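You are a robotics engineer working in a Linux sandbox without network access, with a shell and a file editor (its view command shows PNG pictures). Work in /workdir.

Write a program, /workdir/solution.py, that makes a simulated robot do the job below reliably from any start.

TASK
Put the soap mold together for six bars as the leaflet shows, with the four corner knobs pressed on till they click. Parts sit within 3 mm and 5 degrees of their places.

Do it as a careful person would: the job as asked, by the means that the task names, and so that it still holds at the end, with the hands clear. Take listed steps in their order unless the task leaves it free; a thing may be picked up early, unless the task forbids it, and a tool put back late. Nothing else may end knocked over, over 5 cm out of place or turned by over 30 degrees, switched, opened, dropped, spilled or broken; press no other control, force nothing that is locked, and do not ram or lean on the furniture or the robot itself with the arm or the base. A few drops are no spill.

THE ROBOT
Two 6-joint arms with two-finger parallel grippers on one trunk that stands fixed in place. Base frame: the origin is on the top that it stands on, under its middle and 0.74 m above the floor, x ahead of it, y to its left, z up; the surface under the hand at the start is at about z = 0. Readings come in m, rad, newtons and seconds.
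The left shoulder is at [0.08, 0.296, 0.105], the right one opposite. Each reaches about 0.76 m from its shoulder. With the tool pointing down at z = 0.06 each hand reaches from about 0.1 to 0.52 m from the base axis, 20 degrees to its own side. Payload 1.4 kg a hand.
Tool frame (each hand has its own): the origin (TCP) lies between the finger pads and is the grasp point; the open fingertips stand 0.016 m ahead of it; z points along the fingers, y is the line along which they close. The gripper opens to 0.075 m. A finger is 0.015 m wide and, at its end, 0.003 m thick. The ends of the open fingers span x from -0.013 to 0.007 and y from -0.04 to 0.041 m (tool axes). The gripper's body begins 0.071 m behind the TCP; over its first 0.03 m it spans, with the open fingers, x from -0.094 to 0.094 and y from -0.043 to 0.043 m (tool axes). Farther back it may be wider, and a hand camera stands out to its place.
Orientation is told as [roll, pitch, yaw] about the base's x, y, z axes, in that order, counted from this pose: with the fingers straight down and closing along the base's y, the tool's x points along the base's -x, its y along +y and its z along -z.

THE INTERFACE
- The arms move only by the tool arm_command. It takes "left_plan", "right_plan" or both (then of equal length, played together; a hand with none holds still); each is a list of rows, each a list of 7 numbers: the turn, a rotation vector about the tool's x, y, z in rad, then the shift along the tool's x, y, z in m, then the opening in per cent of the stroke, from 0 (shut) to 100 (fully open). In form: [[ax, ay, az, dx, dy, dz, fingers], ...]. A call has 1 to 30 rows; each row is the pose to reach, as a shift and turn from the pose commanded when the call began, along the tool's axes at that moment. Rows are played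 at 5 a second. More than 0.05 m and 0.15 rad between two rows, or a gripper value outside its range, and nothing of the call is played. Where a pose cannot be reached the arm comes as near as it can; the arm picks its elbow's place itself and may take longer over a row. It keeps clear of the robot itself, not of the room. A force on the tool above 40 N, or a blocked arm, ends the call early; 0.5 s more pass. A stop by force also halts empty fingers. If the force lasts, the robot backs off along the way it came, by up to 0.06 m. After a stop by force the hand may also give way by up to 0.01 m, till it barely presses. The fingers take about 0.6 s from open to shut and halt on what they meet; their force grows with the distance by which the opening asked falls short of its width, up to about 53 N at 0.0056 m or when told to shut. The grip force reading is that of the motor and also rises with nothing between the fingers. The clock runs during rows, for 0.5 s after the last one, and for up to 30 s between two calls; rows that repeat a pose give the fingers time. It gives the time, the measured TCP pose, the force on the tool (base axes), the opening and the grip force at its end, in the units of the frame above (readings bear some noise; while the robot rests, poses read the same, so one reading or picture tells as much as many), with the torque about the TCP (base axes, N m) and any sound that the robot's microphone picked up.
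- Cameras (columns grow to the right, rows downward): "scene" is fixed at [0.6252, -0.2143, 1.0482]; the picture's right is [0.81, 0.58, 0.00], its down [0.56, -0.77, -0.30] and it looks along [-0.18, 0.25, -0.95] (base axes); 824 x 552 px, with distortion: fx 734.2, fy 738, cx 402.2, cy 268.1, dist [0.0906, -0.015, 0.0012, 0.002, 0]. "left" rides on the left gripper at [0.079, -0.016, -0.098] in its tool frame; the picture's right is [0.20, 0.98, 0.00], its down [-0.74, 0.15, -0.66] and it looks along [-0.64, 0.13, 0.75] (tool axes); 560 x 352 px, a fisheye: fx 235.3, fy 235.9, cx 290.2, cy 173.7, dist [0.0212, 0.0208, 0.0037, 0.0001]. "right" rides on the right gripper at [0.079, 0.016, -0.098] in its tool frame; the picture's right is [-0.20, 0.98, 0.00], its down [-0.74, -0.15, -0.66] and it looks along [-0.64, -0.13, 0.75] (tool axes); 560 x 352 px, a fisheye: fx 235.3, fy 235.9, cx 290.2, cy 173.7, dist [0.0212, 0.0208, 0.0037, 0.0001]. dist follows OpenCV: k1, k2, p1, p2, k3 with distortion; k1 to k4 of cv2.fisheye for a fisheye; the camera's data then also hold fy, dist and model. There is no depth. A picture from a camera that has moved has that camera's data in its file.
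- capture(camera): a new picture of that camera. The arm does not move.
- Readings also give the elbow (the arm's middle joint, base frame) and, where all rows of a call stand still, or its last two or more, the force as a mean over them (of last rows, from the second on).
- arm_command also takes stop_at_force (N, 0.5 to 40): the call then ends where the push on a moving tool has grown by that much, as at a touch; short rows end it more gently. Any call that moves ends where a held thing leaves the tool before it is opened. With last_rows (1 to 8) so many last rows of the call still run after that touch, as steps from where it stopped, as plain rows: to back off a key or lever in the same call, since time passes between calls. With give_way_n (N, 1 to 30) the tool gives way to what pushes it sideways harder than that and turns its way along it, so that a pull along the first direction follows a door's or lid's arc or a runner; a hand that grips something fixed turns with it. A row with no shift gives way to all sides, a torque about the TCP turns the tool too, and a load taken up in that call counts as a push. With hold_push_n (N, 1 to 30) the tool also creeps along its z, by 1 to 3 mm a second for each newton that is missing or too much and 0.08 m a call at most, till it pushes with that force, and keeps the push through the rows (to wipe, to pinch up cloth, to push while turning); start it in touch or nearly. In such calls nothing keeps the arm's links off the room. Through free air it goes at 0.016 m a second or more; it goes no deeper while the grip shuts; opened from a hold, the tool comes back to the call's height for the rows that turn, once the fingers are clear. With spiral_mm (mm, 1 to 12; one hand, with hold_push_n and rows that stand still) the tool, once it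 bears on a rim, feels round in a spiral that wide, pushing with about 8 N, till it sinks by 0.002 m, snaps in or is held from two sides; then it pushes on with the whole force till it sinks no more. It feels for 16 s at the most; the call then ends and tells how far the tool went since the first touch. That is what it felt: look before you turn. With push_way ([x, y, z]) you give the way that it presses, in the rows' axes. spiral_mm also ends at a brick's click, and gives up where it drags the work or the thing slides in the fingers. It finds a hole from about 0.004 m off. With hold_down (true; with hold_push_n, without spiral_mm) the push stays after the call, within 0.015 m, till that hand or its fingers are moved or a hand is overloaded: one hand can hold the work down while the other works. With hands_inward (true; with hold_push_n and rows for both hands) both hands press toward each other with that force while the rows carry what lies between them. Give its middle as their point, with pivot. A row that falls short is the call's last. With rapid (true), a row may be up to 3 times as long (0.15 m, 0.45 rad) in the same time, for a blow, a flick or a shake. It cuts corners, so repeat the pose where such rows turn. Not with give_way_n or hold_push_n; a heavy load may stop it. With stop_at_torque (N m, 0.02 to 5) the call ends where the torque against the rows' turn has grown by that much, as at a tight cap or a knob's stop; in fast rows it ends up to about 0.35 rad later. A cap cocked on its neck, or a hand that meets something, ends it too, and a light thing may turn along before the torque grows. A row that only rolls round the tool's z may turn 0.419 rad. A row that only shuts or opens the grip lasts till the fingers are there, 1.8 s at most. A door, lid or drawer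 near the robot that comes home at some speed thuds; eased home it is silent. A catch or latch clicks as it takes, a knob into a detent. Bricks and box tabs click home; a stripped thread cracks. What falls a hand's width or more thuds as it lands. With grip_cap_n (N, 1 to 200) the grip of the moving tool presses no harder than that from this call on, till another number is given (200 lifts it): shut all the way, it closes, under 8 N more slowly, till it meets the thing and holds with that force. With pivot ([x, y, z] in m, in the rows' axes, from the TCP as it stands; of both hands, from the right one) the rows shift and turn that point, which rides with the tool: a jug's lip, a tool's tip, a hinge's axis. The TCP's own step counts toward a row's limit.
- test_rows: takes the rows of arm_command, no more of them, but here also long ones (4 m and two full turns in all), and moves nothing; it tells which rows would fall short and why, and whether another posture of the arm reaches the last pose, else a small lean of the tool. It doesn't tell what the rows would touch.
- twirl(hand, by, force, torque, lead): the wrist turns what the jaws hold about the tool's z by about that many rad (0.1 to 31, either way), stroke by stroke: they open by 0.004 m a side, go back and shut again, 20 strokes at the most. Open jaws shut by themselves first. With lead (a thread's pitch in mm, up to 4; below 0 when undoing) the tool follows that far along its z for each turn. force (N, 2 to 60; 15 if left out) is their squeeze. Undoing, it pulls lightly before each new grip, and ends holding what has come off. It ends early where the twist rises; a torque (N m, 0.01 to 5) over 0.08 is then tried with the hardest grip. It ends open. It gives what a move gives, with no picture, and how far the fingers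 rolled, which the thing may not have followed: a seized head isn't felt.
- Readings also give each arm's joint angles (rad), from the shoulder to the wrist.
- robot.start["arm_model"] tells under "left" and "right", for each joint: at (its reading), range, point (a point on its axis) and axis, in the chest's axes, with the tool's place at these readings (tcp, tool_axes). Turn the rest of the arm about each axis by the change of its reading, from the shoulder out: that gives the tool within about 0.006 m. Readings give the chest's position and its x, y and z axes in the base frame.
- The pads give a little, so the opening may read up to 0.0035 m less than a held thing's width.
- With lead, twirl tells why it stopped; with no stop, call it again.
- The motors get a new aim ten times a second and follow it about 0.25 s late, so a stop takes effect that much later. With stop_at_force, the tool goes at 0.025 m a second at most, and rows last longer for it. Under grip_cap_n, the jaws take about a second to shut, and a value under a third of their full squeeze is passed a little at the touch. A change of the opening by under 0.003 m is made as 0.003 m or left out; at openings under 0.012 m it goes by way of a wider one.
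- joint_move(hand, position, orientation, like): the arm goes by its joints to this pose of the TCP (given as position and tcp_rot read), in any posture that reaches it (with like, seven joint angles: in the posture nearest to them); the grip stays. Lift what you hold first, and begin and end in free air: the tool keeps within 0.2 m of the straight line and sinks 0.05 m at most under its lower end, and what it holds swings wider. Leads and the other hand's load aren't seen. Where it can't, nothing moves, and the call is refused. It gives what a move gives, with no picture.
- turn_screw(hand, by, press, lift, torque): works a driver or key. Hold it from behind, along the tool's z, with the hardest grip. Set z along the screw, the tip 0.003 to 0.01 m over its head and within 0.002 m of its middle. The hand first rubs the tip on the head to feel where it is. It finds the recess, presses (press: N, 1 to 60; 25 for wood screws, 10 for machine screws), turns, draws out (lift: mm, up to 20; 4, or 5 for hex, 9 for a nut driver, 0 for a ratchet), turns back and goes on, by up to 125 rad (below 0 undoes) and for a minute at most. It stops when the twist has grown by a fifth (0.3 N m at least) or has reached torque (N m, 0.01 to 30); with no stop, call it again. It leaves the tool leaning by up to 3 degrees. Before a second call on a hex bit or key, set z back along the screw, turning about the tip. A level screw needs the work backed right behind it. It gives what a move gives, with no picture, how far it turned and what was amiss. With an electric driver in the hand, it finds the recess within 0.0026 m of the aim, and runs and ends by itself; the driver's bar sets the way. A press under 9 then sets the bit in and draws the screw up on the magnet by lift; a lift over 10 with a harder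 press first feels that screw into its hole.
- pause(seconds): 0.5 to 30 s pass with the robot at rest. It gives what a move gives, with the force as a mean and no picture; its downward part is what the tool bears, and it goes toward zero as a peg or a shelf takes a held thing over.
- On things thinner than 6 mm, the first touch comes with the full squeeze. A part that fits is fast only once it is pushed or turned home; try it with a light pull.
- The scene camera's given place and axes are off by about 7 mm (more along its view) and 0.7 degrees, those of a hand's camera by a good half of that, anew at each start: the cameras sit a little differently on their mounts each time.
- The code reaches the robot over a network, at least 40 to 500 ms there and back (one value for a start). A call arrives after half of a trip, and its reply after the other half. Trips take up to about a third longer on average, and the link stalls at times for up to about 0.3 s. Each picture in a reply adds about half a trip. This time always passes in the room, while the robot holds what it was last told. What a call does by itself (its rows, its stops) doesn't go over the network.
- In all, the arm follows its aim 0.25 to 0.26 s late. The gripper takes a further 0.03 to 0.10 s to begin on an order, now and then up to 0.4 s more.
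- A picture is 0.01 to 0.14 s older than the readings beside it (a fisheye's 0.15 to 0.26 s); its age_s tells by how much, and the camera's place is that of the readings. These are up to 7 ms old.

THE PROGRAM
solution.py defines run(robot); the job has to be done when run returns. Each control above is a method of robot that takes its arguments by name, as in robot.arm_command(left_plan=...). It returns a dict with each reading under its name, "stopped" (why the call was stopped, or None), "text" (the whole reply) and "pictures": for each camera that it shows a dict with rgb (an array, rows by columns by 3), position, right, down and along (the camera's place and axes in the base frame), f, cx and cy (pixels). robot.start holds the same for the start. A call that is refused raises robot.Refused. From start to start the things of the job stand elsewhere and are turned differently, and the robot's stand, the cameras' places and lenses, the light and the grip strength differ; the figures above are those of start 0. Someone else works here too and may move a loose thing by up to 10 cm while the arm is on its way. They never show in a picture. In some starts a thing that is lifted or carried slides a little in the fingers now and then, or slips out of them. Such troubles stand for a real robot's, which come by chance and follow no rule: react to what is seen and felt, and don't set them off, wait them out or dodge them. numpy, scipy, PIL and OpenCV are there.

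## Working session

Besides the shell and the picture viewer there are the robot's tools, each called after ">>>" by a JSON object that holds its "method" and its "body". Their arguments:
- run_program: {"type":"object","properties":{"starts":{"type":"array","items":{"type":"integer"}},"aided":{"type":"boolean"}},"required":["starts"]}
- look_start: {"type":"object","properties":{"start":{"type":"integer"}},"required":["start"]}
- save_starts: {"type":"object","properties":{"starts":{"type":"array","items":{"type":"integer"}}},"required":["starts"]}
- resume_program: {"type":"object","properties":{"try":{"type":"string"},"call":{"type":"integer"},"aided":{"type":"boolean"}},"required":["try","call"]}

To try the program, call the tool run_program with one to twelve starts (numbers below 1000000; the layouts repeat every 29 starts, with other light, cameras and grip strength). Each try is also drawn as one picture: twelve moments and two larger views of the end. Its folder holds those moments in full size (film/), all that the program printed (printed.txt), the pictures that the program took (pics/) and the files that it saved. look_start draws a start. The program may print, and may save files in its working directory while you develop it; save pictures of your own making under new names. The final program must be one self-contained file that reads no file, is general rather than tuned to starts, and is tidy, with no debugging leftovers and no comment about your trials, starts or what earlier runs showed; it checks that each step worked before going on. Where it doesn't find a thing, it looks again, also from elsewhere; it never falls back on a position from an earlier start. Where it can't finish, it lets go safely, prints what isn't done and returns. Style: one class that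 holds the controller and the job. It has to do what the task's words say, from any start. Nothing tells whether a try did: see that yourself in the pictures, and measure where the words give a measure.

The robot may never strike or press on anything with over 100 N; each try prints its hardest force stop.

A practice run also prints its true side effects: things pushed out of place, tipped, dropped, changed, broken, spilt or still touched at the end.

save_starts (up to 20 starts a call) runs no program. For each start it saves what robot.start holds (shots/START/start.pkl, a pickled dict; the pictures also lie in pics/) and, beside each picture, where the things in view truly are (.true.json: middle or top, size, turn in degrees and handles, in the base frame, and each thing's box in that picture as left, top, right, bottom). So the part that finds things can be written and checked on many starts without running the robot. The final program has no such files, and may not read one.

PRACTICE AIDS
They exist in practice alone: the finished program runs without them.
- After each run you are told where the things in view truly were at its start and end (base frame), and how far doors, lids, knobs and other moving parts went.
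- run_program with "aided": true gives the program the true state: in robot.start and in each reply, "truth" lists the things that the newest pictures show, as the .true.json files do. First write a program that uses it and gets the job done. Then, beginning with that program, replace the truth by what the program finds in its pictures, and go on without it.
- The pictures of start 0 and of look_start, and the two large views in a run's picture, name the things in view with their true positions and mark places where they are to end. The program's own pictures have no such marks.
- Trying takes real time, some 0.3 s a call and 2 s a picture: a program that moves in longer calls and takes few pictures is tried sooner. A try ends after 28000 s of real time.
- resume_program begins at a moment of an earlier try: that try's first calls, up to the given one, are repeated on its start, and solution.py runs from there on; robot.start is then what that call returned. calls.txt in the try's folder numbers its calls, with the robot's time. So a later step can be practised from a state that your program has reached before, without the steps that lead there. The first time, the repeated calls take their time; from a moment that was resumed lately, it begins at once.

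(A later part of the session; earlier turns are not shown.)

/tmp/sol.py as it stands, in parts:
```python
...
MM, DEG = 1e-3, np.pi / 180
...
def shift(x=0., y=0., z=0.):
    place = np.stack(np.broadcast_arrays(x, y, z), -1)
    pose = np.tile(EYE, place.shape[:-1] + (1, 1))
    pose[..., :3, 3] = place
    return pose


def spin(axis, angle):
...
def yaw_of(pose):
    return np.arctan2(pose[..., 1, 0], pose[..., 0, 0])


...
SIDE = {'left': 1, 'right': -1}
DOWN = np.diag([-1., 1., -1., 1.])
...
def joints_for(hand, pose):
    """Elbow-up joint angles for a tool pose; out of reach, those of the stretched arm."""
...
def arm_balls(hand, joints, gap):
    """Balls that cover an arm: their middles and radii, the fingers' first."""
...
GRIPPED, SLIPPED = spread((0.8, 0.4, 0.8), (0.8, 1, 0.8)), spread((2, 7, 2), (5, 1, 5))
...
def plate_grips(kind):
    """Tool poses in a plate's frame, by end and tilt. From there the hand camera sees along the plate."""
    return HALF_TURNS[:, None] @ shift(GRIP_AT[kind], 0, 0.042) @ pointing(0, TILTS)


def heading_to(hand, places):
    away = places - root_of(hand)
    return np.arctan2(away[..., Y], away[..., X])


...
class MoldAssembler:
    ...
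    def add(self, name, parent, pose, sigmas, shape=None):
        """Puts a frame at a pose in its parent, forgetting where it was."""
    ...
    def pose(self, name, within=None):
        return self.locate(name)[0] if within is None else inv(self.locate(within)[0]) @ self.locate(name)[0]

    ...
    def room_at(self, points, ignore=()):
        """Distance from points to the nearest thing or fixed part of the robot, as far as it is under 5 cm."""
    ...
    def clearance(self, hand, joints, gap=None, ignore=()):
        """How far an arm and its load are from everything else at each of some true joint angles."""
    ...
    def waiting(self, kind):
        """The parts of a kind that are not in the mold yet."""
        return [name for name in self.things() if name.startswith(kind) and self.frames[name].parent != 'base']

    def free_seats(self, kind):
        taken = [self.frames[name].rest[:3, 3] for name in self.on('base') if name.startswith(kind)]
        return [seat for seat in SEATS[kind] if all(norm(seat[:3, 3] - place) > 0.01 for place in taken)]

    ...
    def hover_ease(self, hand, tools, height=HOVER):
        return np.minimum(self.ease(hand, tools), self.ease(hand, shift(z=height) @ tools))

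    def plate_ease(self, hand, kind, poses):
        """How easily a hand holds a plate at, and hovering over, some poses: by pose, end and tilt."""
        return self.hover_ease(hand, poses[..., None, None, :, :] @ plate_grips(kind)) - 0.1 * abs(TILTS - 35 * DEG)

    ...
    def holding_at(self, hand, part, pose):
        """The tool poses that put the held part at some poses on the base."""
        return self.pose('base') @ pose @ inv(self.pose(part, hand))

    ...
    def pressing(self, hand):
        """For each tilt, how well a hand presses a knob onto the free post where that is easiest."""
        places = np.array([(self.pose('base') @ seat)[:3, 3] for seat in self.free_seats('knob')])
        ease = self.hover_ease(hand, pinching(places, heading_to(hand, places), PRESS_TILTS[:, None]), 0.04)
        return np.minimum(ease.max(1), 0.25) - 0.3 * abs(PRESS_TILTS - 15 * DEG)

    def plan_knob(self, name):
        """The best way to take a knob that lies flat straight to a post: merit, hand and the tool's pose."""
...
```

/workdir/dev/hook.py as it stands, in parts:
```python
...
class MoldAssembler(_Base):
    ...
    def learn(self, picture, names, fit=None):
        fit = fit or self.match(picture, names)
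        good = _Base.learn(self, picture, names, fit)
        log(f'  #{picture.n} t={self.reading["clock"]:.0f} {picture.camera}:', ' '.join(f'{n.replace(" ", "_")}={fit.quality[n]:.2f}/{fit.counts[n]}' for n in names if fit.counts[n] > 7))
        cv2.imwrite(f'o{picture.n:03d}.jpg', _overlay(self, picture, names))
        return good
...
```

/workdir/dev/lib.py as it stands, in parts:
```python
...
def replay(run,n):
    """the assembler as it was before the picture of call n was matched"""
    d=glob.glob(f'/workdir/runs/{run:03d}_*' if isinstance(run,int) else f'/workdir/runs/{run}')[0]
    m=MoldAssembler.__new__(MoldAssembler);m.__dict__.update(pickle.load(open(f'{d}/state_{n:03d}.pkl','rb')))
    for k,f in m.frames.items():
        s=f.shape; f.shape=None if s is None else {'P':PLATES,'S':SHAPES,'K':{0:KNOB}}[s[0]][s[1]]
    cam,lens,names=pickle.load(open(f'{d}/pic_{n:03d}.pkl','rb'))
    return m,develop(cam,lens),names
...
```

```bash
cd /workdir && for s in 22; do echo == $s; grep "!!\|arm_command\| end \|pressed\|knob plan\|^> lay\|down [1-4]\|rss\|face \|rests" runs/014_start$s/log.txt | cut -c1-150 | head -90; done
```

```text
== 22
   end long wall 0 [ 0.2 -0.1  0.1 -0.  -0.3  0.6]
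   end long wall 1 [-0.1  0.  -0.1  0.   0.4  0.1]
   down 1 [-0.1  0.6 -0.1 -1.2 -0.2 49.6]
   down 2 [-0.4 -0.4  0.5 -0.4 -0.9 50.5]
   down 3 [-0.7 -0.2  0.1  0.5 -5.  50.5]
   down 1 [-0.3  0.6 -0.2 -1.3 -1.7 49.9]
   down 2 [-0.3  0.3 -0.2  0.7 -0.4 46.8]
   end short wall 0 [-0.4  0.2 -0.1  0.   0.3 -0.2]
   end short wall 1 [ 0.  -0.  -0.3  0.   0.   0.2]
   end long divider 2 [-0.1  0.2 -0.2  0.2  0.5  0.1]
   end cross divider 2 [-0.3  0.4 -0.1  0.   0.8  0.1]
   down 1 [-0.2 -0.3 -0.3  3.  -0.9 34.6]
   down 2 [-0.7  0.7 -0.3 -0.8 -2.  28.5]
   end cross divider 3 [ 0.2  0.3 -0.1  0.1  0.3  0.3]
     rests 0/18:38 88/25:-0 88/25:15 88/25:14 88/25:6 88/25:1 88/25:1 32/15:-1
     face 0.99 40.12448 [-0.38 -0.48  0.79]
   knob plan knob 2 0.25 left [0.369 0.596 0.019] [-0.     0.001  1.   ]
   #277 arm_command None ['heard: snap']
   pressed 20 True [-0.4  0.  -0.2 -0.  -1.4 -1.6] [-1.5, 0.0, 17.6]
   end knob 2 [ 0.1 -0.5 -0.   0.2 -0.2  0.2]
     rests 0/18:36 88/25:12 88/25:14 88/25:0 88/25:-1 88/25:-2 88/25:1 32/15:3
     face 0.96 52.739273 [-0.56 -0.21  0.8 ]
   knob plan knob 3 0.25 left [0.303 0.376 0.019] [0.    0.002 1.   ]
   #310 arm_command None ['heard: snap']
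   pressed 24 True [-0.1  0.4  0.  -1.6 -0.4 -3.5] [0.6, 0.6, 22.3]
   end knob 3 [ 0.1 -0.2 -0.  -0.  -0.1  0.1]
     rests 0/8:2 88/15:5 88/15:4 88/15:30 88/15:34 88/15:24 88/15:-2
     face 0.51 24.998756 [-0.84  0.2  -0.5 ]
   knob plan knob 0 0 None [0.284 0.624 0.015] [0.092 0.992 0.085]
> lay_down #328 t=632 ['left', 'knob 0']
     rests 0/18:38 88/25:2 88/25:-0 88/25:-3 88/25:1 88/25:14 88/25:15
     face 0.98 47.415855 [-0.46  0.41  0.79]
   knob plan knob 1 0.25 left [ 0.371 -0.011  0.019] [-0.001  0.001  1.   ]
   down 1 [ 0.3  0.5 -0.1 -1.4  0.9  2.5]
   #365 arm_command None ['heard: snap']
   pressed 16 True [ 0.5  0.5  0.1 -2.1  1.5 -1.5] [-3.2, 1.1, 12.4]
   end knob 1 [-0.6 -0.6 -0.  -0.1  0.3  0.2]
     rests 0/18:39 88/25:-1 88/25:12 88/25:14 88/25:3 88/25:0 88/25:3
     face 0.97 39.65931 [-0.37 -0.49  0.79]
   knob plan knob 0 0.25 left [0.342 0.516 0.019] [-0.     0.001  1.   ]
> lay_down #381 t=740 ['left', 'knob 0']
     rests 0/18:38 88/25:-0 88/25:13 88/25:15 88/25:5 88/25:1 88/25:-1
     face 0.96 42.573593 [-0.38 -0.48  0.79]
   knob plan knob 0 0.25 left [0.328 0.524 0.019] [0.001 0.001 1.   ]
> lay_down #398 t=771 ['left', 'knob 0']
     rests 0/18:38 88/25:5 88/25:14 88/25:13 88/25:-2 88/25:-2 88/25:-2
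     face 0.95 54.178524 [-0.5  -0.35  0.79]
   knob plan knob 0 0.25 left [0.326 0.485 0.019] [0.001 0.001 1.   ]
> lay_down #415 t=803 ['left', 'knob 0']
     rests 0/18:39 88/25:-2 88/25:13 88/25:13 88/25:3 88/25:-3 88/25:3
     face 0.97 47.821625 [-0.39 -0.47  0.79]
   knob plan knob 0 0.25 left [0.296 0.544 0.019] [0.    0.001 1.   ]
> lay_down #432 t=834 ['left', 'knob 0']
     rests 0/18:39 88/25:6 88/25:15 88/25:12 88/25:0 88/25:-3 88/25:-1
     face 0.97 49.142975 [-0.48 -0.35  0.8 ]
   knob plan knob 0 0.25 left [0.359 0.486 0.018] [0.001 0.001 1.   ]
> lay_down #449 t=867 ['left', 'knob 0']
     rests 0/18:39 88/25:-1 88/25:13 88/25:13 88/25:2 88/25:-2 88/25:1
     face 0.97 40.100994 [-0.39 -0.47  0.8 ]
   knob plan knob 0 0.25 left [0.328 0.524 0.019] [0.001 0.001 1.   ]
> lay_down #466 t=898 ['left', 'knob 0']
     rests 0/18:38 88/25:1 88/25:12 88/25:12 88/25:-1 88/25:-3 88/25:-2
     face 0.98 46.00238 [-0.49 -0.36  0.8 ]
   knob plan knob 0 0.25 left [0.357 0.527 0.019] [0.001 0.001 1.   ]
> lay_down #483 t=930 ['left', 'knob 0']
     rests 0/18:37 88/25:4 88/25:-2 88/25:1 88/25:-1 88/25:14 88/25:17
     face 0.98 42.05226 [-0.48  0.4   0.78]
   knob plan knob 0 0.25 left [ 0.341 -0.016  0.019] [-0.001  0.001  1.   ]
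> lay_down #503 t=977 ['left', 'knob 0']
     rests 0/18:38 88/25:-2 88/25:12 88/25:13 88/25:3 88/25:-4 88/25:2
     face 0.96 41.31464 [-0.37 -0.47  0.8 ]
   knob plan knob 0 0.25 left [0.304 0.501 0.019] [0.001 0.001 1.   ]
> lay_down #523 t=1019 ['left', 'knob 0']
     rests 0/18:39 88/25:7 88/25:12 88/25:13 88/25:-2 88/25:-3 88/25:-2
     face 0.97 48.844673 [-0.49 -0.35  0.8 ]
   knob plan knob 0 0.25 left [0.357 0.486 0.019] [0.001 0.001 1.   ]
> lay_down #540 t=1052 ['left', 'knob 0']
     rests 0/18:39 88/25:8 88/25:11 88/25:13 88/25:2 88/25:-2 88/25:-1
     face 0.95 50.91598 [-0.5  -0.35  0.79]
   knob plan knob 0 0.25 left [0.356 0.466 0.019] [0.001 0.    1.   ]
> lay_down #557 t=1083 ['left', 'knob 0']
     rests 0/18:38 88/25:7 88/25:13 88/25:11 88/25:-0 88/25:-1 88/25:-0
     face 0.96 43.331764 [-0.5  -0.35  0.79]
   knob plan knob 0 0.25 left [0.356 0.524 0.019] [0.    0.001 1.   ]
> lay_down #574 t=1116 ['left', 'knob 0']
     rests 0/18:39 88/25:-2 88/25:11 88/25:14 88/25:4 88/25:1 88/25:3
     face 0.99 38.935402 [-0.38 -0.48  0.79]
   knob plan knob 0 0.25 left [0.327 0.522 0.019] [0.001 0.001 1.   ]
> lay_down #592 t=1151 ['left', 'knob 0']
     rests 0/18:37 88/25:12 88/25:15 88/25:3 88/25:-1 88/25:0 88/25:-0
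```

```bash
cd /workdir && export OMP_NUM_THREADS=1 OPENBLAS_NUM_THREADS=1; grep -E "^(27[6-9]|28[0-9]|29[0-2]) " runs/014_start4/trace.txt | cut -c1-150; grep -E "#(286|288) " runs/014_start4/log.txt | cut -c1-420; sed -n '277,290p' runs/014_start4/calls.txt; cat > dev/r5.py <<'E'
from lib import *
import ast,re
def traced(run,n):
    for l in open(f'/workdir/runs/{run}/trace.txt'):
        w=l.split()
        if int(w[0])==n:
            p,r,f=[ast.literal_eval(x) for x in re.findall(r'\[.*?\]',l)]
            T=shift(*p);T[:3,:3]=Rotation.from_euler('xyz',r).as_matrix();return w[2],T@DOWN
if __name__=='__main__':
  for n in (474,476,477,492,506,520):
    try: hand,T=traced('014_start3',n)
    except TypeError: continue
    j=joints_for(hand,T);mid,rad=arm_balls(hand,j,0.046)
    trunk=norm(mid[:,:2],axis=1)-rad-0.05
    o=np.argsort(trunk)[:3]
    print(n,hand,T[:3,3],j,[(int(i),round(trunk[i],3),mid[i].round(3).tolist()) for i in o])
E
python3 dev/r5.py
```

```text
276 552.7 left [0.6469, 0.0772, 0.0213] [-0.043, -0.665, 0.031] [-1.5, -0.2, 1.5] 0.075
277 554.5 left [0.6359, 0.0771, 0.0216] [-0.019, -0.646, 0.028] [1.2, 0.8, -1.9] 0.075
278 556.3 left [0.6188, 0.082, 0.0685] [-0.009, -0.641, 0.019] [0.8, -0.6, -0.7] 0.075
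279 564.6 left [0.4878, 0.1879, 0.3797] [-0.051, -0.962, -0.116] [-0.1, -0.6, -0.3] 0.075
282 566.1 left [0.4877, 0.1879, 0.3798] [-0.051, -0.962, -0.116] [-0.7, 0.4, -0.4] 0.075
283 567.5 left [0.4877, 0.1879, 0.3798] [-0.051, -0.962, -0.116] [0.6, -0.5, -0.6] 0.075
284 568.6 left [0.4877, 0.1879, 0.3798] [-0.051, -0.962, -0.116] [0.0, -0.5, -0.6] 0.075
286 570.5 left [0.489, 0.1877, 0.3787] [-0.049, -0.957, -0.117] [-0.4, -0.1, -1.1] 0.075
288 573.8 left [0.4948, 0.1856, 0.377] [-0.049, -0.957, -0.117] [0.2, -0.4, -0.6] 0.075
289 582.4 right [0.3447, 0.0583, 0.0753] [-0.021, -0.23, 0.525] [3.2, 3.3, 1.6] 0.046
290 583.2 right [0.3448, 0.0581, 0.0751] [-0.021, -0.23, 0.525] [-0.9, -0.7, 0.6] 0.046
292 585.5 left [0.4969, 0.1839, 0.3772] [-0.05, -0.962, -0.119] [1.3, 0.0, -1.4] 0.075
   #286 arm_command None ['left hand out of reach, approached as far as the arm can: row 1 (row 1: joint 3, 4 at its end (1 is at the shoulder); short by 0.018 m and 0.0 rad)']
   #288 arm_command None ["left hand out of reach, approached as far as the arm can: row 1 (row 1: the arm can't take that pose from this posture; short by 0.024 m and 0.0 rad)"]
277 554.5 s arm_command
278 556.3 s arm_command
279 564.6 s arm_command
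280 564.8 s capture
281 565.0 s capture
282 566.1 s arm_command
283 567.5 s arm_command
284 568.6 s arm_command
285 569.7 s joint_move
286 570.5 s arm_command
287 570.6 s capture
288 573.8 s arm_command
289 582.4 s arm_command
290 583.2 s arm_command
477 right [0.083 0.173 0.076] [ 1.468  0.724  1.023  1.261 -0.407 -1.437] [(28, np.float64(0.003), [0.087, -0.038, 0.346]), (29, np.float64(0.01), [0.093, 0.022, 0.341]), (27, np.float64(0.033), [0.08, -0.106, 0.303])]
492 right [0.084 0.174 0.072] [ 1.467  0.841  0.831  1.466 -0.406 -1.728] [(28, np.float64(-0.001), [0.089, -0.019, 0.33]), (29, np.float64(0.018), [0.096, 0.04, 0.328]), (27, np.float64(0.018), [0.083, -0.084, 0.281])]
506 right [0.089 0.172 0.072] [ 1.363  0.733  1.07   1.26  -0.154  1.59 ] [(28, np.float64(0.029), [0.115, -0.038, 0.341]), (29, np.float64(0.043), [0.127, 0.02, 0.332]), (27, np.float64(0.047), [0.1, -0.108, 0.301])]
520 right [0.088 0.172 0.075] [1.462 0.823 0.85  1.362 0.104 1.172] [(28, np.float64(0.001), [0.09, -0.023, 0.333]), (29, np.float64(0.018), [0.097, 0.037, 0.332]), (27, np.float64(0.021), [0.083, -0.088, 0.285])]
```

```bash
cd /workdir && export OMP_NUM_THREADS=1 OPENBLAS_NUM_THREADS=1; ls runs/014_start22/state_3[67]*; cat > dev/r3.py <<'E'
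from lib import *
m,pic,names=replay('014_start22',376)
m.learn(pic,names)
print(names,m.waiting('knob'))
merit,hand,tool=m.plan_knob('knob 0');print(merit,hand,np.arcsin(-tool[2,0])/DEG,m.pressing('left'))
m.add('knob 0',hand,inv(tool)@m.pose('knob 0'),GRIPPED)
for seat in m.free_seats('knob'):
    heading=yaw_of(m.holding_at(hand,'knob 0',seat)@DOWN)
    for d in (0,15,-15,30,-30,45,-45):
        t=seat@spin(Z,heading_to(hand,(m.pose('base')@seat)[:3,3])-heading+d*DEG)
        tool=m.holding_at(hand,'knob 0',t);j=joints_for(hand,tool);mid,rad=arm_balls(hand,j,0.02)
        r=m.room_at(mid,['knob 0'])-rad
        print(d,tool[:3,3],m.hover_ease(hand,tool,0.04),m.clearance(hand,j,0.02,['knob 0']),r.argmin(),mid[r.argmin()],m.clearance(hand,j,0.029,['knob 0']))
E
python3 dev/r3.py;  cat > dev/r4.py <<'E'
from lib import *
import glob
n=sorted(int(f[-7:-4]) for f in glob.glob('/workdir/runs/014_start27/state_*'))[-1]
m,pic,names=replay('014_start27',n)
kind='long wall';grips=plate_grips(kind)
for hand,part,seat in product(SIDE,m.waiting(kind),m.free_seats(kind)):
    f=m.plate_ease(hand,kind,m.pose(part));p=m.plate_ease(hand,kind,m.pose('base')@seat)
    print(hand,part,'\n',f.round(2),'\n',p.round(2))
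    for nm,T in (('fetch',m.pose(part)@grips),('place',m.pose('base')@seat@grips)):
        print(nm,(m.clearance(hand,joints_for(hand,T),0.02,[part])/MM).round())
E
python3 dev/r4.py
```

```text
runs/014_start22/state_361.pkl
runs/014_start22/state_369.pkl
runs/014_start22/state_371.pkl
runs/014_start22/state_373.pkl
runs/014_start22/state_375.pkl
runs/014_start22/state_377.pkl
left long wall 0 
 [[-0.05 -0.04 -0.03 -0.04  0.18  0.3   0.38]
 [-0.6  -0.62 -0.64 -0.71 -0.79 -0.87 -0.94]] 
 [[-0.98 -0.99 -0.99 -1.01 -1.03 -1.05 -1.08]
 [-0.05  0.12  0.29  0.39  0.47  0.54  0.6 ]]
fetch [[  6.  -2.  -7. -15. -18. -19. -18.]
 [-17. -18. -18. -16. -17. -26. -23.]]
place [[ -9.  -4.  -4.  -9. -19. -28. -27.]
 [ 16.  14.  12.  11.   9.   7.   5.]]
right long wall 0 
 [[-0.03 -0.02 -0.01 -0.01  0.24  0.34  0.42]
 [-0.71 -0.73 -0.74 -0.78 -0.81 -0.85 -0.91]] 
 [[-0.41 -0.43 -0.46 -0.52 -0.58 -0.65 -0.73]
 [-0.22 -0.22 -0.24 -0.28 -0.35 -0.44 -0.49]]
fetch [[ 11.  12.  13.  10.  10.   9.   5.]
 [-18. -19. -18. -17. -15. -17. -24.]]
place [[16. 14. 12.  9.  9.  6.  3.]
 [16. 14. 12. 11.  9.  7.  5.]]Traceback (most recent call last):
  File "/workdir/dev/r3.py", line 2, in <module>
    m,pic,names=replay('014_start22',376)
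                ~~~~~~^^^^^^^^^^^^^^^^^^^
  File "/workdir/dev/lib.py", line 21, in replay
    m=MoldAssembler.__new__(MoldAssembler);m.__dict__.update(pickle.load(open(f'{d}/state_{n:03d}.pkl','rb')))
                                                                         ~~~~^^^^^^^^^^^^^^^^^^^^^^^^^^^^^^^
FileNotFoundError: [Errno 2] No such file or directory: '/workdir/runs/014_start22/state_376.pkl'
```

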